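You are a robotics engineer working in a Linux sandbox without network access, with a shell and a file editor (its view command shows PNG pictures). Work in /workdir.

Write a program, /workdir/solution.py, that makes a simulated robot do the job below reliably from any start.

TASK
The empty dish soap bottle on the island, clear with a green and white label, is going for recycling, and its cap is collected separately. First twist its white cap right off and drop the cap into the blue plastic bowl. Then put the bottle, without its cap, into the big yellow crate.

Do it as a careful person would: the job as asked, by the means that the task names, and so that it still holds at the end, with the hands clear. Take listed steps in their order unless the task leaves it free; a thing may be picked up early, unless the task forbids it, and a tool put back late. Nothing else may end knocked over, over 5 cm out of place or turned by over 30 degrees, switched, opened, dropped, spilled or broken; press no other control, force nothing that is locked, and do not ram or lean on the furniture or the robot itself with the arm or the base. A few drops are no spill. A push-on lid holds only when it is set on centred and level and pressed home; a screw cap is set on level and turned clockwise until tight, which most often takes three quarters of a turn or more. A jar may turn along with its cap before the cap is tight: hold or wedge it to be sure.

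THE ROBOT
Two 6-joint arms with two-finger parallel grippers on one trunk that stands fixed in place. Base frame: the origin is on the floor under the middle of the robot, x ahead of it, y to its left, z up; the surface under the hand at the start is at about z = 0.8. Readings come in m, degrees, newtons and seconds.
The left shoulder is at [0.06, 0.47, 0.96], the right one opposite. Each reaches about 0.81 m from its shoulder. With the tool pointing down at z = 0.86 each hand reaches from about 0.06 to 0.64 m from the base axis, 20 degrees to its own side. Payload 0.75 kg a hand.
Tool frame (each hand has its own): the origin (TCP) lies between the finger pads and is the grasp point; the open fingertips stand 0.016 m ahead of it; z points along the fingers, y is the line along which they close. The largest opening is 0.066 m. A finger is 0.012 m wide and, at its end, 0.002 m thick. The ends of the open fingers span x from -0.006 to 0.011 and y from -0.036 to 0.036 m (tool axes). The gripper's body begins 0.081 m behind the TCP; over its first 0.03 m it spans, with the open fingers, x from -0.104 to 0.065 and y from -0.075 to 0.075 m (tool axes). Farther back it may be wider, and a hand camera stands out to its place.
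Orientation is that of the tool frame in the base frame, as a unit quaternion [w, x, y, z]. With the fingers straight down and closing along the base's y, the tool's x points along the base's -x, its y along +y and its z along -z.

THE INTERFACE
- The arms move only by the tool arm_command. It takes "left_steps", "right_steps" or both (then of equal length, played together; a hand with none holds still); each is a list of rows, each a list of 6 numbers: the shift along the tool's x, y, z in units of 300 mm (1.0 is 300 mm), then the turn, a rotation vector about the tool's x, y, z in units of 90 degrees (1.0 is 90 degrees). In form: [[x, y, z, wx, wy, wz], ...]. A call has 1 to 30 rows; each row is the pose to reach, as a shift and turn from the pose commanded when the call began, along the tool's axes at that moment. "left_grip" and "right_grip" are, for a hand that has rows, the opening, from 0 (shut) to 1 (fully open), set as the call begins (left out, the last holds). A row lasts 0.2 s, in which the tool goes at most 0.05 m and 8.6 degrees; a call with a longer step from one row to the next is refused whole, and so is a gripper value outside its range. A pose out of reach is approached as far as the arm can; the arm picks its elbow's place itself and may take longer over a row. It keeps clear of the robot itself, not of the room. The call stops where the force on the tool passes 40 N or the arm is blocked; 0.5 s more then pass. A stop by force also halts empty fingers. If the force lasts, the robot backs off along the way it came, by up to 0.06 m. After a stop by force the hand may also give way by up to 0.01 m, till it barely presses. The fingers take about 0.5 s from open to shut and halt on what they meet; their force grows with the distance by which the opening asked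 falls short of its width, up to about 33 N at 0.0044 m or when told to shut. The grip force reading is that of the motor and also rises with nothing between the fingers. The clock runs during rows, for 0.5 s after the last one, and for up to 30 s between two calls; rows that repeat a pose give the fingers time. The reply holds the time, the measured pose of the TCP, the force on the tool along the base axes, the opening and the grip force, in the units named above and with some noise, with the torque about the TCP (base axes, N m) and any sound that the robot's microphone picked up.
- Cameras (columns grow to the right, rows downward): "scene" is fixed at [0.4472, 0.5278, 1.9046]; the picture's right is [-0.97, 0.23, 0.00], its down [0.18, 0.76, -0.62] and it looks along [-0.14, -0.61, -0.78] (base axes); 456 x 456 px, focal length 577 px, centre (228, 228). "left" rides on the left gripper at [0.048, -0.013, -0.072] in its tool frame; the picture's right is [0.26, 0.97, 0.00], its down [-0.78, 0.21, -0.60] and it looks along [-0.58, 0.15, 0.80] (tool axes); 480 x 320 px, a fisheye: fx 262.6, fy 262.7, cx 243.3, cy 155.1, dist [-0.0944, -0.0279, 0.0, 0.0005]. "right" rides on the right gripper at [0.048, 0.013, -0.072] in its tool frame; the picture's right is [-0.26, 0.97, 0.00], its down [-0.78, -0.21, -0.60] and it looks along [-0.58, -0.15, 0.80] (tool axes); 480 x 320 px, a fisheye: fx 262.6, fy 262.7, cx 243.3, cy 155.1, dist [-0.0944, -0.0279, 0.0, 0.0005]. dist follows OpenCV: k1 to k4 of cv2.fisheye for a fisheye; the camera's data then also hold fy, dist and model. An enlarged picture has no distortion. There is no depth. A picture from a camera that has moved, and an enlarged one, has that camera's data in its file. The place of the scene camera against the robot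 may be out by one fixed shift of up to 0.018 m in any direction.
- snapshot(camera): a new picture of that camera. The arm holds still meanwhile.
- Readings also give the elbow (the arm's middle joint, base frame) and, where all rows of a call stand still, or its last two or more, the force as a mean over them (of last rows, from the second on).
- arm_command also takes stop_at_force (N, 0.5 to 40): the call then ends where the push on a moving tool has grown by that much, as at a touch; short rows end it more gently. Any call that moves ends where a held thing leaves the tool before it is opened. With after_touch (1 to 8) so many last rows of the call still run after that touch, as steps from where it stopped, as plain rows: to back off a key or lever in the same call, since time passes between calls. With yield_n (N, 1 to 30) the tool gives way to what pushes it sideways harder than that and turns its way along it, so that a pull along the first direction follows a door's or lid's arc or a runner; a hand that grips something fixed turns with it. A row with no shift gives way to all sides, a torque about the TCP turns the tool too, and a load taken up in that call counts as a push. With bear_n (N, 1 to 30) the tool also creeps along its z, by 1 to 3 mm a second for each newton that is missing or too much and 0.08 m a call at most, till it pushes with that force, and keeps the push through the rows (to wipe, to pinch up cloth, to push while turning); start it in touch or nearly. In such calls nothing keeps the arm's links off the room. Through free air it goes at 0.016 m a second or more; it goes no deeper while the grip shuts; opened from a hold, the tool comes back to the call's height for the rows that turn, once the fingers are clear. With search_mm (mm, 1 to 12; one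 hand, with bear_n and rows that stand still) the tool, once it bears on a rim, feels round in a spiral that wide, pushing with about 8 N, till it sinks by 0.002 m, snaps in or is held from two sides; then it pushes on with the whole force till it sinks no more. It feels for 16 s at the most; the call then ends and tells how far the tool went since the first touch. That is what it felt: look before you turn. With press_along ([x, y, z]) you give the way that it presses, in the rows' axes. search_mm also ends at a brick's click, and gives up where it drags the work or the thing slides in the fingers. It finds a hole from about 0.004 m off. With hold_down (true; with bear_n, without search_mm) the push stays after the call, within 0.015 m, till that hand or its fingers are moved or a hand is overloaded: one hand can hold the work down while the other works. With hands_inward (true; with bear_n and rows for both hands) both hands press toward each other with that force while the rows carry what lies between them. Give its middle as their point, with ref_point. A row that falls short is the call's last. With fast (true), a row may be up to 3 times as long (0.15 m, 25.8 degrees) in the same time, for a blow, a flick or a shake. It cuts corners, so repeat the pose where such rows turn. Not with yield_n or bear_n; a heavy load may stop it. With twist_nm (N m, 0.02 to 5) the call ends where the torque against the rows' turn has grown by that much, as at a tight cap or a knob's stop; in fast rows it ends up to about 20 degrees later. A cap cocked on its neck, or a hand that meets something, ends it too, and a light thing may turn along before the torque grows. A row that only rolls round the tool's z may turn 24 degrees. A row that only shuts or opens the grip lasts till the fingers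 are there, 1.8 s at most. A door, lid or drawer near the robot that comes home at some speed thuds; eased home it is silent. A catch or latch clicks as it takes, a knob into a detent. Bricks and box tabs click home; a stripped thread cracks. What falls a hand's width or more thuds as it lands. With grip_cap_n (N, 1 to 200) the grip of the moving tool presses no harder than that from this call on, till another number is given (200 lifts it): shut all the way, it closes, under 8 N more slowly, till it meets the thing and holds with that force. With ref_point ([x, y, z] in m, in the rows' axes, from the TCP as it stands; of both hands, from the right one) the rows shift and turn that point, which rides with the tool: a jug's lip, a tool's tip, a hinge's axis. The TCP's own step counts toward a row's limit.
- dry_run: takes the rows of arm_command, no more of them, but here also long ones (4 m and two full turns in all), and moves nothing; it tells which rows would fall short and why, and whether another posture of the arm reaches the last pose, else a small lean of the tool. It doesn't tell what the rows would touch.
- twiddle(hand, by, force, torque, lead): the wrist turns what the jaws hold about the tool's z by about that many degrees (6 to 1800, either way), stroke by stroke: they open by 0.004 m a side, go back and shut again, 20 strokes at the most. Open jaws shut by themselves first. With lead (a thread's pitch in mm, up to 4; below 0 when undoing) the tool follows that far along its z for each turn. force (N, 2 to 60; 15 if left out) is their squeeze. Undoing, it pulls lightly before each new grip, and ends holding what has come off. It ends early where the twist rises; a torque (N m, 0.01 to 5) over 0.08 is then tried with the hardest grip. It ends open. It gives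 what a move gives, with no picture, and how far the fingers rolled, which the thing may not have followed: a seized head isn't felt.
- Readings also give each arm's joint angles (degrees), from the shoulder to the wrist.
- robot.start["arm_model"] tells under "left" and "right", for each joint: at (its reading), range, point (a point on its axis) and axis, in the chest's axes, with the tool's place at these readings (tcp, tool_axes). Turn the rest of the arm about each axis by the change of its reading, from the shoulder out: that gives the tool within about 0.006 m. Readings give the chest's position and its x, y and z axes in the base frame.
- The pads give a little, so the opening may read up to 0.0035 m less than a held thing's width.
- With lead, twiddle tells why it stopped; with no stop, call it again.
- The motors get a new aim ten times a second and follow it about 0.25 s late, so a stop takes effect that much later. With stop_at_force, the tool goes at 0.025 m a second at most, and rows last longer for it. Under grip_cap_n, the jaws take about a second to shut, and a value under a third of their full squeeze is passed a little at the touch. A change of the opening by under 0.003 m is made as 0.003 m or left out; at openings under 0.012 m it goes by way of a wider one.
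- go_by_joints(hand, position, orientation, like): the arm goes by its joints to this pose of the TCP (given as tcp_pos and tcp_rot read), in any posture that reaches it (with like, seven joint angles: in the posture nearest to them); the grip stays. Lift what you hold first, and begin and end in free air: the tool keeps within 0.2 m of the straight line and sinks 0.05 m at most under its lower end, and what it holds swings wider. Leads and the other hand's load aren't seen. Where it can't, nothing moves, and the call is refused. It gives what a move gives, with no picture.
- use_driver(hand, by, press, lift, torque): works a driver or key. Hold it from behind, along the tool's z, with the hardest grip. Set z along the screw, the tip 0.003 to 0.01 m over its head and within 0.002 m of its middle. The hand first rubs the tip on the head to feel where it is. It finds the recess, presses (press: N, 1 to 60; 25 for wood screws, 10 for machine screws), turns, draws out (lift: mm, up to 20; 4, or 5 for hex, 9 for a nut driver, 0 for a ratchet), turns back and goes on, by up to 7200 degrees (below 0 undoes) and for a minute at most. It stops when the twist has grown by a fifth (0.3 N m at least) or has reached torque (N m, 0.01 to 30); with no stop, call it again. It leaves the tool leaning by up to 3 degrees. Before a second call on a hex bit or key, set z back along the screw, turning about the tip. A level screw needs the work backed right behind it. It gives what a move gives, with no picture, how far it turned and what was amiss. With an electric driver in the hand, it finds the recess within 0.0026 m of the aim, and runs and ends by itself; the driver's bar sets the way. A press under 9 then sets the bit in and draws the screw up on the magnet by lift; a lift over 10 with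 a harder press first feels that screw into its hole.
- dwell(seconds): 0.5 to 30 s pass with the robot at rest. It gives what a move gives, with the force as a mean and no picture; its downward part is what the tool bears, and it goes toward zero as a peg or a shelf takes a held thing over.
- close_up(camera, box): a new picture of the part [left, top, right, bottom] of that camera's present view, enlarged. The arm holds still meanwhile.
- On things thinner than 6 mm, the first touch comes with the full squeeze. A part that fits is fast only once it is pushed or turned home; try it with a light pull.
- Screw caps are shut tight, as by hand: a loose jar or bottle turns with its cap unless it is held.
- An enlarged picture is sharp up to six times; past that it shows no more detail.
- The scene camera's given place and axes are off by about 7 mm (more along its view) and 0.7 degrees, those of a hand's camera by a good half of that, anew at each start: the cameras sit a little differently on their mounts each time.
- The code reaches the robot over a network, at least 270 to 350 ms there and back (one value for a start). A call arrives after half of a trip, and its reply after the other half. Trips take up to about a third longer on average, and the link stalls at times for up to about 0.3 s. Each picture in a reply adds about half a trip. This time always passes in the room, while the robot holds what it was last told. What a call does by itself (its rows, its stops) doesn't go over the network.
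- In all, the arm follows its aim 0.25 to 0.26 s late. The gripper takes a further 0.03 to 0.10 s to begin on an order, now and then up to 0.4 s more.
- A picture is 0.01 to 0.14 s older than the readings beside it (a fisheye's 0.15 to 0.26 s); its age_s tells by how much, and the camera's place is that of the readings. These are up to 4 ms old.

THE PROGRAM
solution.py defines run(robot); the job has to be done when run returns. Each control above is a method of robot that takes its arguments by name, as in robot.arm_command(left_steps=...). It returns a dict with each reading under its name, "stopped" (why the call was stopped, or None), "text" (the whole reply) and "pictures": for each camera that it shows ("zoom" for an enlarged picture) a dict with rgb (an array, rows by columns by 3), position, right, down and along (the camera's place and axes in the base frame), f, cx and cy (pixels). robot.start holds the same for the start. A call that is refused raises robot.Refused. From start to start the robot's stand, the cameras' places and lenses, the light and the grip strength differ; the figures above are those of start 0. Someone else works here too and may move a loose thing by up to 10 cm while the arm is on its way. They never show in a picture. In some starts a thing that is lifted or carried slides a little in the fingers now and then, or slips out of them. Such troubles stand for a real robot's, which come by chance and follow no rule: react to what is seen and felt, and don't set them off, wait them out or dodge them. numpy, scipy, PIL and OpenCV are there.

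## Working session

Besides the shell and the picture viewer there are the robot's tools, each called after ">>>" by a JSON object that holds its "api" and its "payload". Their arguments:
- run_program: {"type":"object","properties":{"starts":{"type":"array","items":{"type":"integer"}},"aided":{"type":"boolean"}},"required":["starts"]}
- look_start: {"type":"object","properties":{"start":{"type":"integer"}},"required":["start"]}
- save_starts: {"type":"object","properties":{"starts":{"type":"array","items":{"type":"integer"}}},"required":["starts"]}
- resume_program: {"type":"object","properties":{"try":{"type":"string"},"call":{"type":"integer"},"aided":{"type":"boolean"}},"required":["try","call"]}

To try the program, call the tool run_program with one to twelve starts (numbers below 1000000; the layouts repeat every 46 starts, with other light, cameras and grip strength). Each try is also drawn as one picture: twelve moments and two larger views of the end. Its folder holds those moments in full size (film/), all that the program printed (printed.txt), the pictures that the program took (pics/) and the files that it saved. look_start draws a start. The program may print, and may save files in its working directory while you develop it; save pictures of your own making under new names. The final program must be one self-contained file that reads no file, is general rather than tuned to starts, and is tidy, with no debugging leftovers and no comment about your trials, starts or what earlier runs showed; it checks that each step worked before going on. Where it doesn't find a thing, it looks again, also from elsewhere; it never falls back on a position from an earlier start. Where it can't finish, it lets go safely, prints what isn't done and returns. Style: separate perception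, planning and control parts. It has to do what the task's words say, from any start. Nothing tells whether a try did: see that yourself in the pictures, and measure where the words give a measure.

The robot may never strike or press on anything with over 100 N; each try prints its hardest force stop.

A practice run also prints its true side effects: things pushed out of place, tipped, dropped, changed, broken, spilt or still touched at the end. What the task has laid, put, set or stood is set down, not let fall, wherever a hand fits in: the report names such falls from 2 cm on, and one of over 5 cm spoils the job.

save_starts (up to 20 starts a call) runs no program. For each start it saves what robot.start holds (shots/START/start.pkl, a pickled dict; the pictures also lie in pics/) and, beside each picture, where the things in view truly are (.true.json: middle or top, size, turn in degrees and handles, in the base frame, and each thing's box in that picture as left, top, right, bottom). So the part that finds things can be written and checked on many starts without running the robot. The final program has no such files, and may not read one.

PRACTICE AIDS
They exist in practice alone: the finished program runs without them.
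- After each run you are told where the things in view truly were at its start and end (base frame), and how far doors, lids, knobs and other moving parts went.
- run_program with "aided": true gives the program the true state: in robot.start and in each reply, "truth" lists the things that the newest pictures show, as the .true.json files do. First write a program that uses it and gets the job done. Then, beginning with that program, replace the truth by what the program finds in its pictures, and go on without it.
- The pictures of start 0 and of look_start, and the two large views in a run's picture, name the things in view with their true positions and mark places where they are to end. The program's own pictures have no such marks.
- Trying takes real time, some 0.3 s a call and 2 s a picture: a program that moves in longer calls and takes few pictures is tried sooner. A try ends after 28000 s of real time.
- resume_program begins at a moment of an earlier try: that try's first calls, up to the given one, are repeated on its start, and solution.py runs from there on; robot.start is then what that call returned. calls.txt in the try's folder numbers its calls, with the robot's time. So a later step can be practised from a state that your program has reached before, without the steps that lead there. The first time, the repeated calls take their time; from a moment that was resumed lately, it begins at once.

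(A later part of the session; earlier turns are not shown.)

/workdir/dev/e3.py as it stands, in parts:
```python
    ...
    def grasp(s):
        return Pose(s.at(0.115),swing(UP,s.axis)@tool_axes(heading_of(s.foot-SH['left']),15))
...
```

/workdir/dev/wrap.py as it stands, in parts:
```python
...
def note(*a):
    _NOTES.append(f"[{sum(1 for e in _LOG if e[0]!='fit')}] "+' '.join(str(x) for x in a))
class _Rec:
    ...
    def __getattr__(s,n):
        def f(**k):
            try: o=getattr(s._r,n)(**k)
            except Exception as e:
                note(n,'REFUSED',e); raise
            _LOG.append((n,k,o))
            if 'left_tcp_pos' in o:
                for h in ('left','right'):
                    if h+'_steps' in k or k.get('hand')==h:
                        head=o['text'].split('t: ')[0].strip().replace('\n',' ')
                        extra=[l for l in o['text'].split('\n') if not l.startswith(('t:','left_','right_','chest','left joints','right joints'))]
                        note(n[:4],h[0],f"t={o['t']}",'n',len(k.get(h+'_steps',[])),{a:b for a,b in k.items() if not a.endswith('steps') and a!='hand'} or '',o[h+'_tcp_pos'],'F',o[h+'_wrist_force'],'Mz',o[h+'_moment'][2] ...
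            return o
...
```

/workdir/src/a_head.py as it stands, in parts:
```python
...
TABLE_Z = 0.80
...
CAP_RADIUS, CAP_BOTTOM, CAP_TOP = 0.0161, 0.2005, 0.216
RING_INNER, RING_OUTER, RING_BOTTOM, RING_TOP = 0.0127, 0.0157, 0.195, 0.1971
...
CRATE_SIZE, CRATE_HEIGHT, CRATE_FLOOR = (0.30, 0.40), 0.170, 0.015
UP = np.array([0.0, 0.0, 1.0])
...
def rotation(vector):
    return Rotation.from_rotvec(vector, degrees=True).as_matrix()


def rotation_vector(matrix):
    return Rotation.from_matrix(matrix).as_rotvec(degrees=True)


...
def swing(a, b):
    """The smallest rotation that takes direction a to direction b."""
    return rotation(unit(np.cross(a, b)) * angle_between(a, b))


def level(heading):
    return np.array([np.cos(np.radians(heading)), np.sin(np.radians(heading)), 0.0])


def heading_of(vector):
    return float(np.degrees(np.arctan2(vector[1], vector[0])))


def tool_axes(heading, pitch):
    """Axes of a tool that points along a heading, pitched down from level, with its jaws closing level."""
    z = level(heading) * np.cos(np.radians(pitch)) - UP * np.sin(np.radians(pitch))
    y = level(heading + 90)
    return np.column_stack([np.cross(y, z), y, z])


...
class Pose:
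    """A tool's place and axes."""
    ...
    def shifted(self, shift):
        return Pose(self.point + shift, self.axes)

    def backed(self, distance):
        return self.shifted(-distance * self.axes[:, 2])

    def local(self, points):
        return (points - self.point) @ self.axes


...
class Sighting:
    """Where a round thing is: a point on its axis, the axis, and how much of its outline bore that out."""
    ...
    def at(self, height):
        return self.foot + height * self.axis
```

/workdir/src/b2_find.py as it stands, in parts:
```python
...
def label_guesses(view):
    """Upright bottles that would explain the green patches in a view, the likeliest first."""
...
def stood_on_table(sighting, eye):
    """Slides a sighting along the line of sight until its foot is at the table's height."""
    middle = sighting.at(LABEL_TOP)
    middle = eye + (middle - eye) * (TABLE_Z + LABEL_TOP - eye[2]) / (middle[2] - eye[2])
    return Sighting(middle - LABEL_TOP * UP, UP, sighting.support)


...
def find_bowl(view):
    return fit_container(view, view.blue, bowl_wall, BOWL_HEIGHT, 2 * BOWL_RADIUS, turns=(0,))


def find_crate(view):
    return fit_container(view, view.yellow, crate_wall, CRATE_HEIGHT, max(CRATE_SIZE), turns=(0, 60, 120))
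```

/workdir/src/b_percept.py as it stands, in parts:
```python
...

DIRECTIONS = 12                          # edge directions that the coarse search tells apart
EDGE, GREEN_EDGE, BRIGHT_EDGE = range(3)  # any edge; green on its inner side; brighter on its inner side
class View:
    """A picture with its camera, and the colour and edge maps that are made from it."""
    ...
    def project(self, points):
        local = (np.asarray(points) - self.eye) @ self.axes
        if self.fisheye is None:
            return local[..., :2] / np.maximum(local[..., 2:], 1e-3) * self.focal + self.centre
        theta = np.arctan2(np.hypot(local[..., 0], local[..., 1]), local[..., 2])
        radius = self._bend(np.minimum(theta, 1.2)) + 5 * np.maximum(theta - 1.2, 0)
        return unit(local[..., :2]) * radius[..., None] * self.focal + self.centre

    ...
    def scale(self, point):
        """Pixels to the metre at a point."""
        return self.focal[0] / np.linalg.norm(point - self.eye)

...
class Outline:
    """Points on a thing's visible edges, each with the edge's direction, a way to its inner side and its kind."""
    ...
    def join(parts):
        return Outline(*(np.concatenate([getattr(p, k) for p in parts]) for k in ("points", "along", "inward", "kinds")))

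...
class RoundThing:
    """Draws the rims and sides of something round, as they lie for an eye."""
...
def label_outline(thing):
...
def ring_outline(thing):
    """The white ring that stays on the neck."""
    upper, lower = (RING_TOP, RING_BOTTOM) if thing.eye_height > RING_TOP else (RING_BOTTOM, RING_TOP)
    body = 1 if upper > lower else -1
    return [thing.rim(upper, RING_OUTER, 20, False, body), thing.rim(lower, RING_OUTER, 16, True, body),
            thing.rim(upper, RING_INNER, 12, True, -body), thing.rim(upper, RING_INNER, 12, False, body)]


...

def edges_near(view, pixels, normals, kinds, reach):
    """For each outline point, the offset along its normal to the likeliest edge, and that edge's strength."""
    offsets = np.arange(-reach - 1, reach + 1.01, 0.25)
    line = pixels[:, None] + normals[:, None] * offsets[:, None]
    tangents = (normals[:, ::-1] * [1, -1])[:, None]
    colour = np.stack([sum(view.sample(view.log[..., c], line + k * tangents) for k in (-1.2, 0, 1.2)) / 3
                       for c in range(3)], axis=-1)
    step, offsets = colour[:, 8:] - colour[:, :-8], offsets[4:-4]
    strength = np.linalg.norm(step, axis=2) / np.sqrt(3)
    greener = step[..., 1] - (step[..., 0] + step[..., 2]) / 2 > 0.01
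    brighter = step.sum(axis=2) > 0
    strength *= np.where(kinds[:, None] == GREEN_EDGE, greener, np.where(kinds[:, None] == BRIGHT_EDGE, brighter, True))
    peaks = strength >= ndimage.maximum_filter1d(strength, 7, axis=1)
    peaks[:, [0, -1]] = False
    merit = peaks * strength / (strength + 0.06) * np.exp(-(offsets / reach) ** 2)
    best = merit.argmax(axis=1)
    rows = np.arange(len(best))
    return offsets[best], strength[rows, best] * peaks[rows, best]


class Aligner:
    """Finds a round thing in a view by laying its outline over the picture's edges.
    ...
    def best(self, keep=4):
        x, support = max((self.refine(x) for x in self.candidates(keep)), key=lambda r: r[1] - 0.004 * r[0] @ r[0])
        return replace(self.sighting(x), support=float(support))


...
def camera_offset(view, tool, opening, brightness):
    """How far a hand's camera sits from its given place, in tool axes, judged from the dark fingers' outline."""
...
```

```bash
cd /workdir && cat >> src/b2_find.py <<'E'
def follow(view, shape, guess, pivot, spread=0.006, lean=2.0):
    """The thing as a view shows it near where it was expected, or None if it isn't there."""
    seen = Aligner(view, shape, guess, pivot, spread, lean).best()
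    near = np.linalg.norm(seen.at(pivot) - guess.at(pivot)) < 4 * spread
    return seen if near and seen.support > GOOD_SUPPORT else None


def find_bottle(view, shape, pivot, expected=None):
    """The upright bottle in a hand camera's view: where it is expected, else at any patch of its label's green."""
    guesses = [expected] * (expected is not None) + label_guesses(view)[:2]
    return next(filter(None, (follow(view, shape, guess, pivot, 0.02, 4.0) for guess in guesses)), None)


E
sed -i 's/^DIRECTIONS = 12 /GOOD_SUPPORT = 0.5                       # the share of an outline that has to lie on edges\nDIRECTIONS = 12 /' src/b_percept.py
cat > src/c_plan.py <<'E'
# ------------------------------------------------------------------------------------------------ planning

SHOULDERS = {"left": np.array([0.06, 0.47, 0.96]), "right": np.array([0.06, -0.47, 0.96])}
ARM_LENGTH, HAND_LENGTH = 0.606, 0.200   # from the shoulder to the wrist at full stretch; from there to the TCP
BODY_GRIP, CAP_GRIP, NECK_GRIP = 0.125, 0.218, 0.203   # the TCP's height on the bottle in each grasp


def bearing(side, point):
    return heading_of(point - SHOULDERS[side])


def aimed(side, point, pitch, vertical=UP):
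    """A tool at a point, pitched down in its arm's own plane. `vertical` is the way up as its camera sees it."""
    return Pose(point, swing(UP, vertical) @ tool_axes(bearing(side, point), pitch))


def standing_off(side, point, back, up, pitch):
    """A tool that stands above a point and nearer to its shoulder."""
    return aimed(side, point - back * level(bearing(side, point)) + up * UP, pitch)


def slack(side, pose):
    """How much farther the arm could stretch than a pose needs."""
    return ARM_LENGTH - np.linalg.norm(pose.backed(HAND_LENGTH).point - SHOULDERS[side])


def parked(side):
    return aimed(side, SHOULDERS[side] + [0.26, 0.0, 0.20], 80)


def body_grasp(bottle):
    return aimed("left", bottle.at(BODY_GRIP), 15, bottle.axis)


def cap_grasp(bottle):
    return aimed("right", bottle.at(CAP_GRIP), 90, bottle.axis)


def neck_grasp(bottle):
    return aimed("right", bottle.at(NECK_GRIP), 55, bottle.axis)


def over_bowl(side, bowl, back, up):
    """The steepest pose at that place over the bowl that the arm reaches, or None."""
    poses = (standing_off(side, bowl.foot, back, up, pitch) for pitch in range(70, 34, -5))
    return next((pose for pose in poses if slack(side, pose) > 0.015), None)


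def route(side, start, end, step):
    """Poses from one to another, swung round the shoulder, so that the wrist stays in its arm's plane."""
    shoulder = SHOULDERS[side]
    sweep = (bearing(side, end.point) - bearing(side, start.point) + 180) % 360 - 180
    unswept = rotation(-sweep * UP)
    shift = unswept @ (end.point - shoulder) - (start.point - shoulder)
    turn = rotation_vector(start.axes.T @ unswept @ end.axes)
    arc = np.radians(abs(sweep)) * max(np.linalg.norm((pose.point - shoulder)[:2]) for pose in (start, end))
    count = int(np.ceil(max(np.hypot(np.linalg.norm(shift), arc) / step, (np.linalg.norm(turn) + abs(sweep)) / 8.0, 1)))
    poses = []
    for share in np.arange(1, count + 1) / count:
        swept = rotation(share * sweep * UP)
        poses.append(Pose(shoulder + swept @ (start.point - shoulder + share * shift), swept @ start.axes @ rotation(share * turn)))
    return poses


E
cat > src/d_control.py <<'E'
# ------------------------------------------------------------------------------------------------- control

class Stopped(Exception):
    """A move ended early: the hand met something, or lost what it held."""


class GiveUp(Exception):
    """The job cannot go on."""


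class Link:
    """Calls the robot and keeps its latest readings."""

    def __init__(self, robot):
        self.robot, self.readings = robot, robot.start

    def call(self, name, **arguments):
        reply = getattr(self.robot, name)(**arguments)
        if "left_tcp_pos" in reply:
            self.readings = reply
        return reply


class SceneCamera:
    """The fixed camera."""

    def __init__(self, link):
        self.link = link

    def look(self):
        return View(self.link.call("snapshot", camera="scene")["pictures"]["scene"])

    def zoom(self, view, point, radius):
        """An enlarged picture of what lies within a radius of a point."""
        half = min(radius * view.scale(point), view.size.min() / 2)
        middle = np.clip(view.project(point), half, view.size - half)
        box = np.r_[middle - half, middle + half].round().astype(int).tolist()
        return View(self.link.call("close_up", camera="scene", box=box)["pictures"]["zoom"])


class Arm:
    """One arm with its gripper and its camera."""

    def __init__(self, link, side):
        self.link, self.side = link, side
        view = View(link.readings["pictures"][side])
        self.mount = Pose(self.pose.local(view.eye), self.pose.axes.T @ view.axes)
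        self.finger_pictures = []
        self.camera_offset = np.zeros(3)
        self._calibrate(view, self.pose)

    @property
    def pose(self):
        readings = self.link.readings
        w, x, y, z = readings[f"{self.side}_tcp_rot"]
        return Pose(np.array(readings[f"{self.side}_tcp_pos"], float), Rotation.from_quat([x, y, z, w]).as_matrix())

    @property
    def opening(self):
        return self.link.readings[f"{self.side}_gripper_width"]

    def _calibrate(self, view, tool):
        """Refines the camera's place on the hand from the first few pictures of the open fingers."""
        if self.opening > 0.065 and len(self.finger_pictures) < 4:
            self.finger_pictures.append(np.clip(view.log.max(axis=2), np.log(42), np.log(150)))
            offset, support = camera_offset(view, tool, self.opening, np.mean(self.finger_pictures, axis=0))
            if support > 0.5:
                self.camera_offset = offset

    def look(self):
        """A new picture, with the tool's pose at that moment as its `tool`."""
        view = View(self.link.call("snapshot", camera=self.side)["pictures"][self.side])
        axes = view.axes @ self.mount.axes.T
        view.tool = Pose(view.eye - axes @ self.mount.point, axes)
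        self._calibrate(view, view.tool)
        view.eye = view.eye + axes @ self.camera_offset
        return view

    def _command(self, rows, grip=None, **options):
        """Plays rows of a shift in metres and a turn in degrees."""
        options[f"{self.side}_steps"] = (np.array(rows, float) / np.repeat([0.3, 90.0], 3)).tolist()
        if grip is not None:
            options[f"{self.side}_grip"] = float(grip)
        stopped = self.link.call("arm_command", **options)["stopped"]
        if stopped:
            raise Stopped(stopped)

    def move(self, *waypoints, step=0.035, **options):
        """Goes through the poses."""
        poses = [self.pose]
        for waypoint in waypoints:
            poses += route(self.side, poses[-1], waypoint, step)
        for first in range(0, len(poses) - 1, 30):
            start = poses[first]
            self._command([[*start.local(pose.point), *rotation_vector(start.axes.T @ pose.axes)]
                           for pose in poses[first + 1:first + 31]], **options)

    def settle(self, target, within=0.002, tries=2, step=0.02):
        """Goes to a pose and takes up what the joints' friction leaves over."""
        for _ in range(tries):
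            self.move(target, step=step)
            if np.linalg.norm(self.pose.point - target.point) < within:
                return

    def roll(self, angle, rise=0.0, pace=15.0):
        """Rolls the tool about its own axis while it draws back by `rise`."""
        count = int(np.ceil(abs(angle) / pace))
        self._command([[0, 0, -rise * k / count, 0, 0, angle * k / count] for k in range(1, count + 1)])

    def grip(self, opening):
        """Sets the opening, from 0 to 1, and returns the width that the fingers came to."""
        self._command([[0] * 6], grip=opening)
        return self.opening


E
cat > src/e_job.py <<'E'
# ------------------------------------------------------------------------------------------------- the job

BODY_WIDTHS, CAP_WIDTHS, NECK_WIDTHS = (0.045, 0.062), (0.026, 0.036), (0.018, 0.036)
STROKE, THREAD_LEAD = 160.0, 0.004


def within(value, limits):
    return limits[0] < value < limits[1]


class Job:
    def __init__(self, robot):
        self.link = Link(robot)
        self.scene = SceneCamera(self.link)
        self.left, self.right = Arm(self.link, "left"), Arm(self.link, "right")

    def locate_bottle(self, shape):
        view = self.scene.look()
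        for guess in label_guesses(view)[:3]:
            seen = follow(self.scene.zoom(view, guess.at(0.11), 0.14), shape, guess, 0.11, 0.012, 1.5)
            if seen:
                return stood_on_table(seen, view.eye)
        raise GiveUp("the bottle isn't found")

    def home_in(self, arm, shape, pivot, grasp, bottle, standoffs, tolerance):
        for standoff in (*standoffs, 0.0, 0.0, 0.0):
            arm.settle(grasp(bottle).backed(standoff))
            bottle = follow(arm.look(), shape, bottle, pivot)
            if bottle is None:
                return None
            if standoff == 0 and np.all(np.abs(arm.pose.local(grasp(bottle).point)) < tolerance):
                break
        return bottle

    def hold_bottle(self):
        left = self.left
        for _ in range(4):
            bottle = self.locate_bottle(capped_bottle)
            left.move(standing_off("left", bottle.foot, 0.22, 0.33, 65), standing_off("left", bottle.foot, 0.18, 0.22, 45))
            bottle = find_bottle(left.look(), capped_bottle, BODY_GRIP, bottle)
            if bottle is None:
                continue
            bottle = self.home_in(left, capped_bottle, BODY_GRIP, body_grasp, bottle, (0.11, 0.07, 0.04), (0.008, 0.003, 0.005))
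            if bottle and within(left.grip(0), BODY_WIDTHS):
                return bottle
            left.grip(1)
            left.move(left.pose.backed(0.08))
        raise GiveUp("no hold of the bottle")

    def grasp_cap(self, bottle):
        right = self.right
        guess = Sighting(bottle.at(CAP_TOP) - CAP_TOP * UP, UP)
        right.move(standing_off("right", guess.at(CAP_GRIP), 0.04, 0.08, 90))
        seen = follow(right.look(), capped_bottle, guess, CAP_TOP, 0.015, 4.0)
        seen = seen and self.home_in(right, capped_bottle, CAP_TOP, cap_grasp, seen, (0.035,), (0.004, 0.005, 0.004))
        if not (seen and within(right.grip(0), CAP_WIDTHS)):
            raise GiveUp("no hold of the cap")

    def unscrew(self, bottle):
        right, left = self.right, self.left
        right.roll(-STROKE, THREAD_LEAD * STROKE / 360)
        for _ in range(4):
            right.grip(0.66)
            right.roll(2 * STROKE, pace=23)
            right.grip(0)
            right.roll(-2 * STROKE, THREAD_LEAD * 2 * STROKE / 360)
            before = follow(left.look(), labelled_bottle, bottle, BODY_GRIP)
            start = right.pose
            right.move(start.backed(0.012), step=0.004)
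            after = follow(left.look(), labelled_bottle, bottle, BODY_GRIP)
            rise = right.pose.point[2] - start.point[2]
            note('rise', rise, before and after and after.at(BODY_GRIP) - before.at(BODY_GRIP))
            if before and after and rise - (after.at(BODY_GRIP) - before.at(BODY_GRIP))[2] > 0.005:
                right.move(right.pose.backed(0.02), step=0.007)
                right.move(standing_off("right", right.pose.point, 0.04, 0.025, 90).rolled(-STROKE), step=0.02)
                right.roll(STROKE, pace=20)
                return
            right.move(start, step=0.004)
        raise GiveUp("the cap doesn't come off")

    def release_bottle(self):
        left = self.left
        left.grip(1)
        left.move(left.pose.backed(0.07), step=0.015)
        left.move(standing_off("left", left.pose.point, 0.10, 0.14, 45), parked("left"))

    def drop_cap(self):
        right = self.right
        bowl = find_bowl(self.scene.look())
        high = aimed("right", right.pose.point * [1, 1, 0] + 1.10 * UP, 55)
        right.move(high, over_bowl("right", bowl, 0.08, 0.27))
        right.move(over_bowl("right", bowl, 0.04, 0.17))
        bowl = find_bowl(right.look())
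        note('bowl', bowl)
        right.settle(over_bowl("right", bowl, 0.01, 0.085), within=0.005)
        note('bowl', find_bowl(right.look()))
        right.grip(1)
        right.move(over_bowl("right", bowl, 0.04, 0.17))
        note('bowl', find_bowl(right.look()))
        right.move(over_bowl("right", bowl, 0.08, 0.28))

    def crate_bottle(self):
        right = self.right
        bottle = self.locate_bottle(open_bottle)
        right.move(standing_off("right", bottle.at(NECK_GRIP), 0.07, 0.09, 75))
        bottle = find_bottle(right.look(), open_bottle, RING_TOP, bottle)
        bottle = bottle and self.home_in(right, neck_ring, RING_TOP, neck_grasp, bottle, (0.07, 0.035), (0.004, 0.005, 0.004))
        if not (bottle and within(right.grip(0), NECK_WIDTHS)):
            raise GiveUp("no hold of the neck")
        crate = find_crate(self.scene.look())
        start = right.pose
        carried = TABLE_Z + CRATE_HEIGHT + NECK_GRIP + 0.035
        right.move(start.shifted(0.03 * UP), step=0.01)
        right.look()
        here = aimed("right", start.point * [1, 1, 0] + carried * UP - 0.02 * level(bearing("right", start.point)), 55)
        there = aimed("right", crate.foot * [1, 1, 0] + carried * UP, 55)
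        right.move(here, there)
        right.look()
        goal = aimed("right", crate.foot + (CRATE_FLOOR + NECK_GRIP) * UP, 55)
        right.move(goal.shifted(0.03 * UP))
        right.look()
        for k in range(5):
            right.move(right.pose.shifted(-0.008 * UP), step=0.004)
            note([(t['centre'], t['tilt']) for t in self.link.call('snapshot', camera='right').get('truth', []) if 'soap bottle' in t['name']])
        right.grip(1)
        right.move(right.pose.backed(0.05), step=0.015)
        right.move(standing_off("right", right.pose.point, 0.03, 0.08, 75))
        right.look()


def run(robot):
    job = Job(robot)
    try:
        bottle = job.hold_bottle()
        job.grasp_cap(bottle)
        job.unscrew(bottle)
        job.release_bottle()
        job.drop_cap()
        job.crate_bottle()
    except (GiveUp, Stopped) as trouble:
        print("Not done:", trouble)
        job.scene.look()
E
python3 - <<'E'
import re
p='/workdir/src/b_percept.py'; s=open(p).read()
s=s.replace('''def edges_near(''','''def labelled_bottle(sighting, eye):
    return Outline.join(label_outline(RoundThing(sighting, eye)))


def neck_ring(sighting, eye):
    return Outline.join(ring_outline(RoundThing(sighting, eye)))


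def edges_near(''',1)
open(p,'w').write(s)
p='/workdir/src/a_head.py'; s=open(p).read()
s=s.replace('''    def local(self, points):''','''    def rolled(self, angle):
        return Pose(self.point, self.axes @ rotation(angle * UP))

    def local(self, points):''',1)
open(p,'w').write(s)
p='/workdir/dev/wrap.py'; s=open(p).read()
s=s.replace("o['stopped'] or '',' | '.join(extra))","(o['stopped'] or '')[:150],' | '.join(l for l in extra if not l.startswith(('stopped','stops so far')))[:200])")
s=s.replace("            return o\n        return f","""            if 'truth' in o and n in ('snapshot','close_up'):
                note('     T',k.get('camera'),'; '.join(f"{t['name'].split()[-1]} {t['centre']} {t.get('tilt')}" for t in o['truth'] if any(w in t['name'] for w in ('soap','blue','bowl','crate')) and _changed(t)))
            return o
        return f
_SEEN={}
def _changed(t):
    old=_SEEN.get(t['name']); new=np.r_[t['centre'],(t.get('tilt') or 0)/1000]
    if old is None or np.abs(old-new).max()>0.0015: _SEEN[t['name']]=new; return True
    return False""")
s=s.replace("    _NOTES.append(f","    if len(a)==3 and a[0]=='     T' and not a[2]: return\n    _NOTES.append(f")
open(p,'w').write(s)
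E
cat > build.sh <<'E'
#!/bin/bash
cd /workdir
cat src/a_head.py src/b_percept.py src/b2_find.py src/c_plan.py src/d_control.py src/e_job.py > solution.py
[ "$1" = final ] || cat dev/wrap.py >> solution.py
python3 -m py_compile solution.py && rm -rf __pycache__
E
chmod +x build.sh; ./build.sh; tail -c 200 src/b_percept.py; tail -c 100 src/a_head.py | od -c | tail -3
```

```text
006],
                               offset, loss="soft_l1", f_scale=0.5, x_scale=0.001).x
    return offset, float(np.mean(clear & (np.abs(np.sum((pixels(offset) - edge) * normals, axis=1)) < 1)))


0000120   e   i   g   h   t       *       s   e   l   f   .   a   x   i
0000140   s  \n  \n  \n
0000144
```

>>> {"api": "run_program", "payload": {"starts": [0,1,2], "aided": true}}

```text
start 0: the program ran to its end; ended at 166 s after 124 calls; force stops 0; side effects: none; picture: runs/010_start0/film.png
truly, at the start (base frame, m): dish soap bottle middle [0.37, -0.05, 0.906], turned -90.0 degrees; recycling crate middle [0.4, -0.4, 0.885], turned -90.0 degrees; dish soap bottle cap middle [0.37, -0.05, 1.008], turned -90.0 degrees; coffee mill crank middle [0.642, 0.377, 0.95], turned to 0.0 degrees (shut 0.0, open 360.0)
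truly, at the end (base frame, m): dish soap bottle middle [0.391, -0.416, 0.919], turned -151.0 degrees; recycling crate middle [0.4, -0.4, 0.885], turned -90.0 degrees; orange half middle [0.605, -0.455, 0.824], turned -90.0 degrees; squeezed orange peel middle [0.585, -0.315, 0.816], turned -90.0 degrees; orange half middle [0.605, -0.54, 0.824], turned -90.0 degrees; small wooden board middle [0.605, -0.5, 0.804], turned -90.0 degrees
truly, parts that move: coffee mill crank turns from 0 (shut) to 360 (open) degrees: 0 at the start, 0 to 0 on the way, 0 at the end; blender speed dial turns from 0 (shut) to 100 (open) degrees: 0 at the start, 0 to 0 on the way, 0 at the end; juicer reamer turns from 0 (shut) to 360 (open) degrees: -0 at the start, -0 to -0 on the way, -0 at the end

start 1: the program ran to its end; ended at 135 s after 104 calls; force stops 1, the hardest at 40 N; side effects: dish soap/cap is still touched; picture: runs/010_start1/film.png
truly, at the start (base frame, m): dish soap bottle middle [0.37, -0.15, 0.906], turned -90.0 degrees; recycling crate middle [0.4, -0.5, 0.885], turned -90.0 degrees; dish soap bottle cap middle [0.37, -0.15, 1.008], turned -90.0 degrees; squeezed orange peel middle [0.585, -0.415, 0.816], turned -90.0 degrees; coffee mill crank middle [0.642, 0.278, 0.95], turned to 0.0 degrees (shut 0.0, open 360.0)
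truly, at the end (base frame, m): dish soap bottle middle [0.373, -0.155, 0.907], turned -90.0 degrees; recycling crate middle [0.4, -0.5, 0.885], turned -90.0 degrees; dish soap bottle cap middle [0.383, -0.007, 1.065], turned -120.0 degrees; plastic bowl middle [0.39, 0.06, 0.83], turned -90.0 degrees; coffee bean cup middle [0.61, -0.03, 0.83], turned -90.0 degrees; ground coffee tin middle [0.6, -0.13, 0.825], turned -90.0 degrees; teaspoon middle [0.59, -0.281, 0.802], turned 0.0 degrees; coffee mill crank middle [0.642, 0.278, 0.95], turned to 0.0 degrees (shut 0.0, open 360.0); coffee cup middle [0.68, -0.239, 0.828], turned -90.0 degrees; grounds cup middle [0.701, 0.098, 0.828], turned 180.0 degrees; pastry brush middle [0.72, -0.091, 0.806], turned -90.0 degrees
truly, parts that move: coffee mill crank turns from 0 (shut) to 360 (open) degrees: 0 at the start, 0 to 0 on the way, 0 at the end
Not done: stopped in row 4 (right hand): the force on the tool passed its limit at 40 N (the readings are from after the stop) (hand on the other arm); the commanded pose is now the measured one

start 2: the program ran to its end; ended at 116 s after 85 calls; force stops 0; side effects: none; picture: runs/010_start2/film.png
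truly, at the start (base frame, m): dish soap bottle middle [0.37, -0.1, 0.906], turned -90.0 degrees; recycling crate middle [0.4, -0.45, 0.885], turned -90.0 degrees; dish soap bottle cap middle [0.37, -0.1, 1.008], turned -90.0 degrees; coffee mill crank middle [0.642, 0.328, 0.95], turned to 0.0 degrees (shut 0.0, open 360.0); squeezed orange peel middle [0.585, -0.365, 0.816], turned -90.0 degrees
truly, at the end (base frame, m): dish soap bottle middle [0.398, -0.45, 0.919], turned -139.0 degrees; recycling crate middle [0.4, -0.45, 0.885], turned -90.0 degrees; squeezed orange peel middle [0.585, -0.365, 0.816], turned -90.0 degrees; orange half middle [0.605, -0.505, 0.824], turned -90.0 degrees; coffee mill crank middle [0.642, 0.328, 0.95], turned to 0.0 degrees (shut 0.0, open 360.0); orange half middle [0.605, -0.59, 0.824], turned -90.0 degrees; small wooden board middle [0.605, -0.55, 0.804], turned -90.0 degrees
truly, parts that move: coffee mill crank turns from 0 (shut) to 360 (open) degrees: 0 at the start, 0 to 0 on the way, 0 at the end; juicer arm turns from -70 (shut) to 0 (open) degrees: -70 at the start, -70 to -70 on the way, -70 at the end; juicer reamer turns from 0 (shut) to 360 (open) degrees: -0 at the start, -0 to -0 on the way, -0 at the end; blender speed dial turns from 0 (shut) to 100 (open) degrees: 0 at the start, 0 to 0 on the way, 0 at the end
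```

```bash
cd /workdir && cut -c1-190 runs/010_start0/notes.txt | sed 's/ Mz [-0-9.]*//; s/arm_ //' | sed -n '1,200p'
```

```text
[1]      T scene bottle [0.37, -0.05, 0.906] 0; crate [0.4, -0.4, 0.885] 0; cap [0.37, -0.05, 1.008] 0
[2]    fit capped_bottle at [ 0.3496 -0.058   0.9173] moved [ 2.4 -0.1  7.3] axis [0.9 0.1] sup 0.92 
[3] l t=5.7 n 17  [0.2633, 0.0975, 1.0248] F [2.5, -0.3, 7.6] w 0.0661 0.0 q [62, -11, 120, -2, 26, 1]  
[4]      T left bowl [0.39, 0.16, 0.83] 0
[4]    fit capped_bottle at [ 0.3701 -0.0463  0.9189] moved [21.1 16.  -6.1] axis [-0.1 -1.3] sup 0.90 tool [-51.3  24.  199.9]
[5] l t=8.9 n 6  [0.3136, 0.0414, 0.9462] F [-0.2, 0.5, 6.1] w 0.0661 0.2 q [60, 13, 130, 1, -36, -1]  
[6] l t=9.9 n 1  [0.3163, 0.0432, 0.9452] F [3.4, -6.7, -1.5] w 0.0661 0.0 q [59, 13, 130, 0, -36, -1]  
[7]    fit capped_bottle at [ 0.37   -0.0499  0.9193] moved [-0.1 -3.6  0.4] axis [ 0.3 -2.1] sup 0.88 tool [ -6.1  -1.8 110.8]
[8] l t=12.1 n 3  [0.3352, 0.0124, 0.9383] F [-6.4, 12.9, 3.0] w 0.0661 0.1 q [59, 18, 122, 2, -33, -2]  
[9] l t=13.1 n 1  [0.3351, 0.0074, 0.9395] F [-8.6, 13.2, 4.0] w 0.0661 0.0 q [59, 18, 121, 0, -32, -1]  
[10]    fit capped_bottle at [ 0.371  -0.0508  0.9208] moved [ 1.  -0.9  1.5] axis [-0.1 -1. ] sup 0.94 tool [-2.6  1.5 71.4]
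[11] l t=15.2 n 2  [0.3507, -0.0181, 0.9326] F [-7.7, 14.2, 3.0] w 0.0661 0.0 q [59, 24, 114, 1, -32, -1]  
[12]    fit capped_bottle at [ 0.3748 -0.059   0.9246] moved [ 3.8 -8.1  3.8] axis [-1.9  3.4] sup 0.70 tool [-5.4  0.5 47.4]
[13] l t=17.6 n 3  [0.3743, -0.059, 0.9239] F [-9.4, 12.1, 6.3] w 0.0661 0.1 q [59, 33, 104, 0, -35, 0]  
[14]    fit capped_bottle at [ 0.3768 -0.0633  0.9281] moved [ 2.  -4.4  3.4] axis [1.2 3.6] sup 0.39 tool [-5.2  0.4  3.5]
[15] l t=19.7 n 1 {'left_grip': 1.0} [0.3755, -0.0602, 0.9242] F [-7.7, 11.0, 4.9] w 0.0661 0.0 q [59, 33, 103, 0, -35, 0]  
[16] l t=21.1 n 3  [0.338, 0.0056, 0.9251] F [7.6, -12.6, -8.9] w 0.0661 0.0 q [59, 23, 122, -1, -42, 0]  
[18]    fit capped_bottle at [ 0.3495 -0.0583  0.9168] moved [-7.2  0.4  6.8] axis [0.9 0.1] sup 0.92 
[19] l t=25.6 n 12  [0.2597, 0.0987, 1.0357] F [1.3, -4.8, 5.8] w 0.0661 0.0 q [62, -13, 121, 0, 26, 0]  
[20]    fit capped_bottle at [ 0.3687 -0.0448  0.9196] moved [19.7 17.6 -5.4] axis [-0.6 -0.9] sup 0.89 tool [-39.2  28.3 209.2]
[21] l t=28.7 n 6  [0.313, 0.0439, 0.9495] F [-1.4, 1.2, 7.2] w 0.0661 0.1 q [60, 12, 130, 1, -37, -2]  
[22] l t=29.9 n 1  [0.316, 0.0454, 0.9489] F [1.3, -5.3, 4.5] w 0.0661 0.0 q [59, 12, 131, 1, -38, -2]  
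[23]    fit capped_bottle at [ 0.3705 -0.0503  0.9193] moved [ 1.8 -5.5 -0.3] axis [ 0.1 -1.7] sup 0.87 tool [ -0.9  -2.9 114.5]
[24] l t=32.0 n 3  [0.3347, 0.0124, 0.9344] F [-6.5, 13.4, 3.3] w 0.0661 0.0 q [59, 19, 122, 1, -33, -2]  
[25] l t=33.0 n 1  [0.3366, 0.0068, 0.9394] F [-7.3, 12.3, 3.6] w 0.0661 0.0 q [59, 19, 121, 1, -33, -2]  
[26]    fit capped_bottle at [ 0.371  -0.0515  0.9208] moved [ 0.5 -1.1  1.5] axis [-0.2 -0.9] sup 0.91 tool [-1.8 -0.2 70.6]
[27] l t=35.1 n 2  [0.3502, -0.018, 0.9319] F [-9.0, 13.2, 4.0] w 0.0661 0.0 q [59, 24, 114, 0, -33, -1]  
[28]    fit capped_bottle at [ 0.3782 -0.0567  0.9251] moved [ 7.2 -5.3  4.4] axis [-4.3  1.8] sup 0.67 tool [-6.3  4.8 47.7]
[29] l t=37.5 n 3  [0.3768, -0.0577, 0.9226] F [-8.5, 12.5, 6.4] w 0.0661 0.1 q [59, 33, 104, 0, -34, -3]  
[30] l t=38.7 n 1  [0.3804, -0.0567, 0.9249] F [-6.3, 10.6, 6.1] w 0.0661 0.0 q [59, 33, 103, 2, -35, -4]  
[31]    fit capped_bottle at [ 0.3822 -0.0551  0.9215] moved [ 3.9  1.6 -3.6] axis [-4.  -0.9] sup 0.49 tool [4.  3.  0.7]
[32] l t=40.9 n 1 {'left_grip': 1.0} [0.3803, -0.0571, 0.9257] F [-3.7, 6.3, 5.7] w 0.0661 0.0 q [59, 33, 103, 2, -35, -4]  
[33] l t=42.4 n 3  [0.3431, 0.0058, 0.9275] F [8.4, -13.5, -7.7] w 0.0661 0.0 q [59, 23, 121, 2, -42, -4]  
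[34]      T scene bottle [0.367, -0.045, 0.907] 0; cap [0.367, -0.045, 1.009] 0
[35]    fit capped_bottle at [ 0.5565 -0.2016  0.8926] moved [ -9.9   7.8 -17.4] axis [-0.4  1.3] sup 0.28 
[36]    fit capped_bottle at [ 0.3463 -0.0541  0.9168] moved [-11.5   1.8   6.8] axis [0.9 0. ] sup 0.92 
[37] l t=46.0 n 12  [0.3008, 0.0536, 0.9953] F [-1.1, -3.4, -8.6] w 0.0661 0.1 q [60, 0, 123, 24, -3, -26]  left hand out of reach, approached as far as the arm can: row 3 (row 
[38]    fit capped_bottle at [ 0.3642 -0.0462  0.9209] moved [18.4 11.9 -4.1] axis [ 0.4 -1. ] sup 0.87 tool [  3.9   3.7 140.6]
[39] l t=48.7 n 3  [0.3121, 0.0423, 0.9732] F [0.0, -3.9, 7.2] w 0.0661 0.2 q [60, 9, 130, 1, -34, -1]  
[40] l t=49.9 n 2  [0.3095, 0.0446, 0.9515] F [0.6, -3.5, 8.1] w 0.0661 0.0 q [60, 11, 131, 0, -36, 0]  
[41]    fit capped_bottle at [ 0.3676 -0.046   0.9195] moved [ 3.4  0.1 -1.3] axis [ 0.  -1.4] sup 0.86 tool [  0.8   4.9 112.7]
[42] l t=52.2 n 3  [0.3321, 0.0165, 0.9338] F [-7.2, 13.7, 3.6] w 0.0661 0.1 q [59, 18, 123, 0, -34, 0]  
[43] l t=53.2 n 1  [0.3337, 0.0121, 0.9383] F [-6.8, 13.6, 4.1] w 0.0661 0.1 q [59, 18, 122, 1, -34, -2]  
[44]    fit capped_bottle at [ 0.3681 -0.0474  0.9208] moved [ 0.5 -1.4  1.3] axis [-0.3 -0.7] sup 0.87 tool [-2.2 -1.  71.1]
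[45] l t=55.4 n 2  [0.3461, -0.0163, 0.9319] F [-8.6, 12.3, 3.4] w 0.0661 0.1 q [60, 24, 115, 0, -33, -1]  
[46] l t=56.4 n 1  [0.3491, -0.0155, 0.9313] F [-5.8, 9.4, 5.0] w 0.0661 0.0 q [59, 24, 115, 1, -33, -1]  
[47]    fit capped_bottle at [ 0.368  -0.0462  0.9214] moved [-0.1  1.2  0.6] axis [-0.1 -1.2] sup 0.75 tool [-0.3  0.4 37.9]
[48] l t=58.6 n 2  [0.3662, -0.0454, 0.9207] F [-9.8, 13.6, 3.7] w 0.0661 0.1 q [60, 30, 107, 1, -30, -1]  
[49] l t=59.6 n 1  [0.3687, -0.0467, 0.9206] F [-9.1, 13.1, 2.4] w 0.0661 0.0 q [59, 30, 106, 0, -30, -1]  
[50]    fit capped_bottle at [ 0.3678 -0.045   0.9222] moved [-0.2  1.2  0.8] axis [-0.1 -1.6] sup 0.78 tool [-0.8  0.5 -1.4]
[51] l t=62.5 n 1 {'left_grip': 0.0} [0.3692, -0.0472, 0.921] F [-7.0, 9.2, 3.2] w 0.0528 32.3 q [59, 30, 106, -1, -29, 0]  
[52] r t=64.7 n 7  [0.3441, -0.0817, 1.0968] F [-14.2, -19.2, -15.4] w 0.0661 0.1 q [54, 30, 40, 0, 111, 0]  
[53]    fit capped_bottle at [ 0.3622 -0.042   1.0197] moved [-5.4  5.6  6.5] axis [-0.5 -2.5] sup 0.71 tool [-42.9   9.   76.9]
[54] r t=67.2 n 3  [0.3629, -0.0436, 1.0562] F [-14.4, -21.3, -11.2] w 0.0661 0.2 q [54, 38, 33, 1, 107, 0]  
[55]      T right bottle [0.367, -0.047, 0.907] 0
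[55]    fit capped_bottle at [ 0.3638 -0.0432  1.0172] moved [ 1.6 -1.3 -2.4] axis [-2.1 -3.2] sup 0.74 tool [ 0.6 -0.7 38.9]
[56] r t=69.3 n 2  [0.3647, -0.0395, 1.0132] F [15.6, 19.3, 12.0] w 0.0658 0.1 q [54, 34, 48, 1, 94, 0]  
[57] r t=70.3 n 1  [0.363, -0.0432, 1.0078] F [17.4, 23.1, 7.0] w 0.0661 0.1 q [55, 34, 50, 0, 93, 0]  
[58]      T right cap [0.367, -0.047, 1.009] 0
[58]    fit capped_bottle at [ 0.3646 -0.0436  1.0159] moved [ 0.8 -0.3 -1.3] axis [-1.7 -1.8] sup 0.72 tool [-1.8 -1.5 -8. ]
[59] r t=72.4 n 1  [0.3636, -0.0447, 1.0197] F [-3.3, -4.8, -7.1] w 0.0661 0.0 q [55, 34, 48, 0, 95, 0]  
[60] r t=73.4 n 1  [0.3638, -0.0447, 1.0229] F [-7.7, -9.8, -7.9] w 0.0661 0.1 q [55, 34, 48, 0, 96, 0]  
[61]    fit capped_bottle at [ 0.3638 -0.0446  1.0164] moved [-0.7 -1.   0.5] axis [-3.8 -3.7] sup 0.71 tool [-0.8  0.4  6.8]
[62] r t=75.3 n 1  [0.3663, -0.0434, 1.012] F [17.1, 23.6, 7.0] w 0.0661 0.0 q [55, 33, 51, -1, 92, 0]  
[63] r t=76.3 n 1  [0.3635, -0.045, 1.0181] F [15.5, 22.2, 7.1] w 0.0661 0.1 q [55, 31, 53, -1, 91, 0]  
[64]    fit capped_bottle at [ 0.3635 -0.0452  1.0167] moved [-0.3 -0.6  0.3] axis [-3.1 -4.4] sup 0.68 tool [-1.1 -0.1  1. ]
[65] r t=78.5 n 1 {'right_grip': 0.0} [0.363, -0.0452, 1.0182] F [3.9, 4.1, -0.6] w 0.0301 33.0 q [55, 31, 53, -1, 91, 0]  
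[66] r t=81.5 n 11  [0.3602, -0.043, 1.0207] F [8.9, 13.0, -0.9] w 0.0301 33.1 q [55, 31, 53, -1, 91, -159]  
[67] r t=82.8 n 1 {'right_grip': 0.66} [0.3606, -0.0442, 1.0213] F [15.1, 22.1, 6.6] w 0.0441 0.1 q [55, 30, 53, -1, 90, -160]  
[68] r t=86.4 n 14  [0.3614, -0.0449, 1.0247] F [6.7, 9.1, -0.3] w 0.0441 0.0 q [55, 30, 53, -1, 91, 159]  
[69] r t=87.7 n 1 {'right_grip': 0.0} [0.3615, -0.0451, 1.025] F [-9.2, -13.8, -8.4] w 0.0304 32.7 q [55, 30, 53, -1, 91, 160]  
[70] r t=92.9 n 22  [0.3616, -0.046, 1.0294] F [1.1, 0.8, -2.2] w 0.0308 33.3 q [55, 30, 52, -1, 92, -159]  
[71]      T left bottle [0.369, -0.047, 0.907] 0; cap [0.368, -0.048, 1.016] 7
[71]    fit labelled_bottle at [ 0.3695 -0.0463  0.9227] moved [ 1.8 -1.3  0.6] axis [-0.5 -1.5] sup 0.65 tool [-0.9 -0.2 -2.3]
[72] r t=95.6 n 4  [0.361, -0.0473, 1.0411] F [-4.6, -8.9, -8.7] w 0.0308 32.5 q [55, 30, 50, -1, 94, -160]  
[73]      T left cap [0.367, -0.048, 1.027] 7
[73]    fit labelled_bottle at [ 0.3696 -0.0464  0.9221] moved [ 1.9 -1.4 -0.1] axis [-0.  -1.8] sup 0.60 tool [-0.8 -0.1 -2. ]
[73] rise 0.011699999999999822 [ 0.0001 -0.0001 -0.0007]
[74] r t=98.0 n 3  [0.358, -0.0497, 1.0675] F [-9.5, -14.5, -11.0] w 0.0308 33.2 q [55, 30, 45, -1, 98, -160]  
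[75] r t=99.5 n 3  [0.3367, -0.0779, 1.0837] F [14.3, 20.9, 9.0] w 0.0308 33.1 q [55, 28, 45, 0, 107, -160]  
[76] r t=101.9 n 8  [0.3351, -0.0801, 1.087] F [-0.9, -0.3, -4.5] w 0.0308 33.2 q [55, 28, 44, 0, 108, -1]  
[77] l t=103.1 n 1 {'left_grip': 1.0} [0.3717, -0.0475, 0.9204] F [0.5, -0.1, 3.0] w 0.0658 0.0 q [59, 30, 105, 0, -29, -1]  
[78] l t=105.0 n 5  [0.338, 0.0101, 0.9255] F [9.4, -14.4, -7.3] w 0.0658 0.1 q [59, 20, 121, 0, -34, -1]  
[79] l t=109.8 n 20  [0.3213, 0.4767, 1.1529] F [1.7, -0.4, -9.7] w 0.0658 0.1 q [-4, -22, 95, 3, 98, -3]  
[80]      T scene cap [0.336, -0.087, 1.076] 5
[81] r t=113.3 n 10  [0.3328, 0.0752, 1.0789] F [-10.8, -22.9, -11.5] w 0.0308 32.6 q [63, 34, 42, 0, 74, 0]  
[82] r t=115.0 n 4  [0.3518, 0.1163, 0.9686] F [-11.2, -25.3, -4.4] w 0.0308 33.4 q [64, 46, 41, 0, 64, 0]  
[83]      T right cap [0.356, 0.117, 0.953] 27
[83] bowl Container(foot=array([0.387 , 0.1675, 0.8   ]), turn=np.float64(9.124025567933298), support=0.860859250604853)
[84] r t=117.4 n 5  [0.3797, 0.1603, 0.8855] F [-12.0, -22.7, 1.9] w 0.0308 33.1 q [63, 56, 41, 0, 44, 0]  
[85]      T right cap [0.385, 0.164, 0.871] 37
[85] bowl Container(foot=array([0.3852, 0.1612, 0.8   ]), turn=np.float64(-7.437188428675894), support=0.864992103939233)
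[86] r t=119.2 n 1 {'right_grip': 1.0} [0.3809, 0.1622, 0.8871] F [-1.2, -1.0, 3.8] w 0.0658 0.1 q [63, 56, 41, 0, 43, 0]  
[87] r t=120.7 n 3  [0.3683, 0.1313, 0.9402] F [-0.8, 0.6, -7.6] w 0.0658 0.1 q [63, 50, 40, 0, 57, 0]  
[88]      T right cap [0.396, 0.181, 0.815] 0
[88] bowl Container(foot=array([0.3905, 0.1698, 0.8   ]), turn=np.float64(10.837784606446702), support=0.927199540746949)
[89] r t=123.1 n 5  [0.35, 0.094, 1.088] F [11.7, 24.9, 9.3] w 0.0658 0.0 q [63, 32, 47, 0, 60, 0]  
[91]    fit open_bottle at [ 0.3481 -0.0561  0.9137] moved [-0.3 -1.9  3.7] axis [0.6 0. ] sup 0.73 
[92] r t=126.8 n 7  [0.3085, -0.1142, 1.0975] F [8.3, 13.8, 4.8] w 0.0658 0.1 q [55, 4, 79, 0, 81, 0]  
[93]    fit open_bottle at [ 0.3652 -0.0395  1.0013] moved [17.4 18.8  4.2] axis [-0.2 -1.8] sup 0.84 tool [-65.3  -3.9 118.2]
[94] r t=129.6 n 4  [0.3402, -0.0761, 1.0628] F [8.6, 12.8, 5.4] w 0.0658 0.0 q [54, 2, 95, 1, 48, 0]  
[95] r t=130.7 n 1  [0.3415, -0.0743, 1.063] F [7.1, 11.2, 3.7] w 0.0658 0.0 q [54, 2, 95, 1, 47, -1]  
[96]    fit neck_ring at [ 0.3663 -0.0431  1.0024] moved [ 1.1 -3.6  1.1] axis [-0.1 -1.1] sup 0.80 tool [ 3.4 -3.  72.8]
[97] r t=132.5 n 2  [0.3501, -0.065, 1.0481] F [-7.6, -10.8, -3.7] w 0.0658 0.0 q [54, 4, 95, 1, 44, -1]  
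[98] r t=133.5 n 1  [0.3555, -0.0605, 1.0365] F [-8.8, -10.8, -2.6] w 0.0658 0.1 q [54, 6, 94, 1, 44, -1]  
[99]    fit neck_ring at [ 0.3671 -0.0424  0.9999] moved [ 0.9  0.7 -2.5] axis [ 2.8 -0.2] sup 0.78 tool [ 3.2  1.2 42.4]
[100] r t=135.6 n 2  [0.3698, -0.0411, 1.0056] F [-9.3, -11.5, -4.5] w 0.0658 0.1 q [53, 13, 90, 3, 44, -2]  
[101] r t=136.7 n 1  [0.3699, -0.041, 1.0058] F [-4.2, -8.0, -3.8] w 0.0658 0.0 q [53, 13, 90, 4, 44, -2]  
[102]    fit neck_ring at [ 0.3668 -0.0445  1.    ] moved [-0.4 -2.1  0.1] axis [2.  0.7] sup 0.73 tool [6.2 0.2 2.6]
[103] r t=138.8 n 1 {'right_grip': 0.0} [0.3695, -0.0408, 1.0059] F [-4.7, -5.9, -0.3] w 0.0262 33.3 q [53, 13, 90, 4, 44, -2]  
[105] r t=141.9 n 4  [0.3692, -0.0412, 1.0215] F [-2.7, -4.0, -7.7] w 0.0241 32.7 q [53, 13, 86, 4, 48, -2]  
[106]      T right bottle [0.364, -0.044, 0.909] 3
[107] r t=147.1 n 19  [0.3864, -0.4193, 1.212] F [10.4, 2.2, 7.5] w 0.0241 33.1 q [8, -23, 90, 2, 77, -2]  
[108]      T right bottle [0.389, -0.418, 1.099] 4
[109] r t=149.4 n 5  [0.3813, -0.4182, 1.0506] F [8.5, 0.1, 4.5] w 0.0241 32.8 q [9, -27, 125, 0, 48, 0]  
[110]      T right bottle [0.383, -0.417, 0.937] 3
[111] r t=151.4 n 3  [0.3814, -0.4192, 1.0432] F [6.4, 2.8, 5.7] w 0.0241 32.9 q [9, -27, 126, 0, 46, 0]  
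[112]      T right bottle [0.384, -0.418, 0.931] 3
[112] [([0.384, -0.418, 0.931], 3)]
[113] r t=153.3 n 3  [0.381, -0.4199, 1.0366] F [2.5, -0.3, 6.4] w 0.0241 33.3 q [9, -28, 128, 1, 44, 0]  
[114]      T right bottle [0.384, -0.419, 0.924] 3
[114] [([0.384, -0.419, 0.924], 3)]
[115] r t=155.3 n 3  [0.3816, -0.4196, 1.0322] F [1.9, 0.0, 9.4] w 0.0241 33.6 q [9, -28, 129, 1, 43, 0]  
[116]      T right bottle [0.385, -0.418, 0.92] 3
[116] [([0.385, -0.418, 0.92], 3)]
[117] r t=157.2 n 3  [0.3855, -0.4192, 1.032] F [6.8, 1.5, 19.5] w 0.0241 33.3 q [9, -28, 130, 0, 40, 0]  
[118]      T right bottle [0.387, -0.418, 0.919] 3
[118] [([0.387, -0.418, 0.919], 3)]
[119] r t=159.2 n 3  [0.3873, -0.4191, 1.0317] F [11.2, 1.8, 24.9] w 0.0241 33.2 q [9, -28, 130, 0, 38, 0]  
[120] [([0.388, -0.418, 0.919], 2)]
[121] r t=162.6 n 1 {'right_grip': 1.0} [0.3878, -0.419, 1.0321] F [2.3, -0.5, 4.0] w 0.0661 0.0 q [9, -28, 130, 0, 38, 0]  right hand out of reach, approached as far as the arm
[122] r t=164.3 n 4  [0.3495, -0.425, 1.0428] F [3.8, 0.1, -8.5] w 0.0661 0.0 q [9, -36, 133, 1, 45, 0]  
[123] r t=165.8 n 3  [0.3172, -0.4302, 1.1267] F [-7.5, -1.9, -8.1] w 0.0661 0.0 q [9, -28, 106, 0, 86, 0]  
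[124]      T right bottle [0.391, -0.416, 0.919] 0
```

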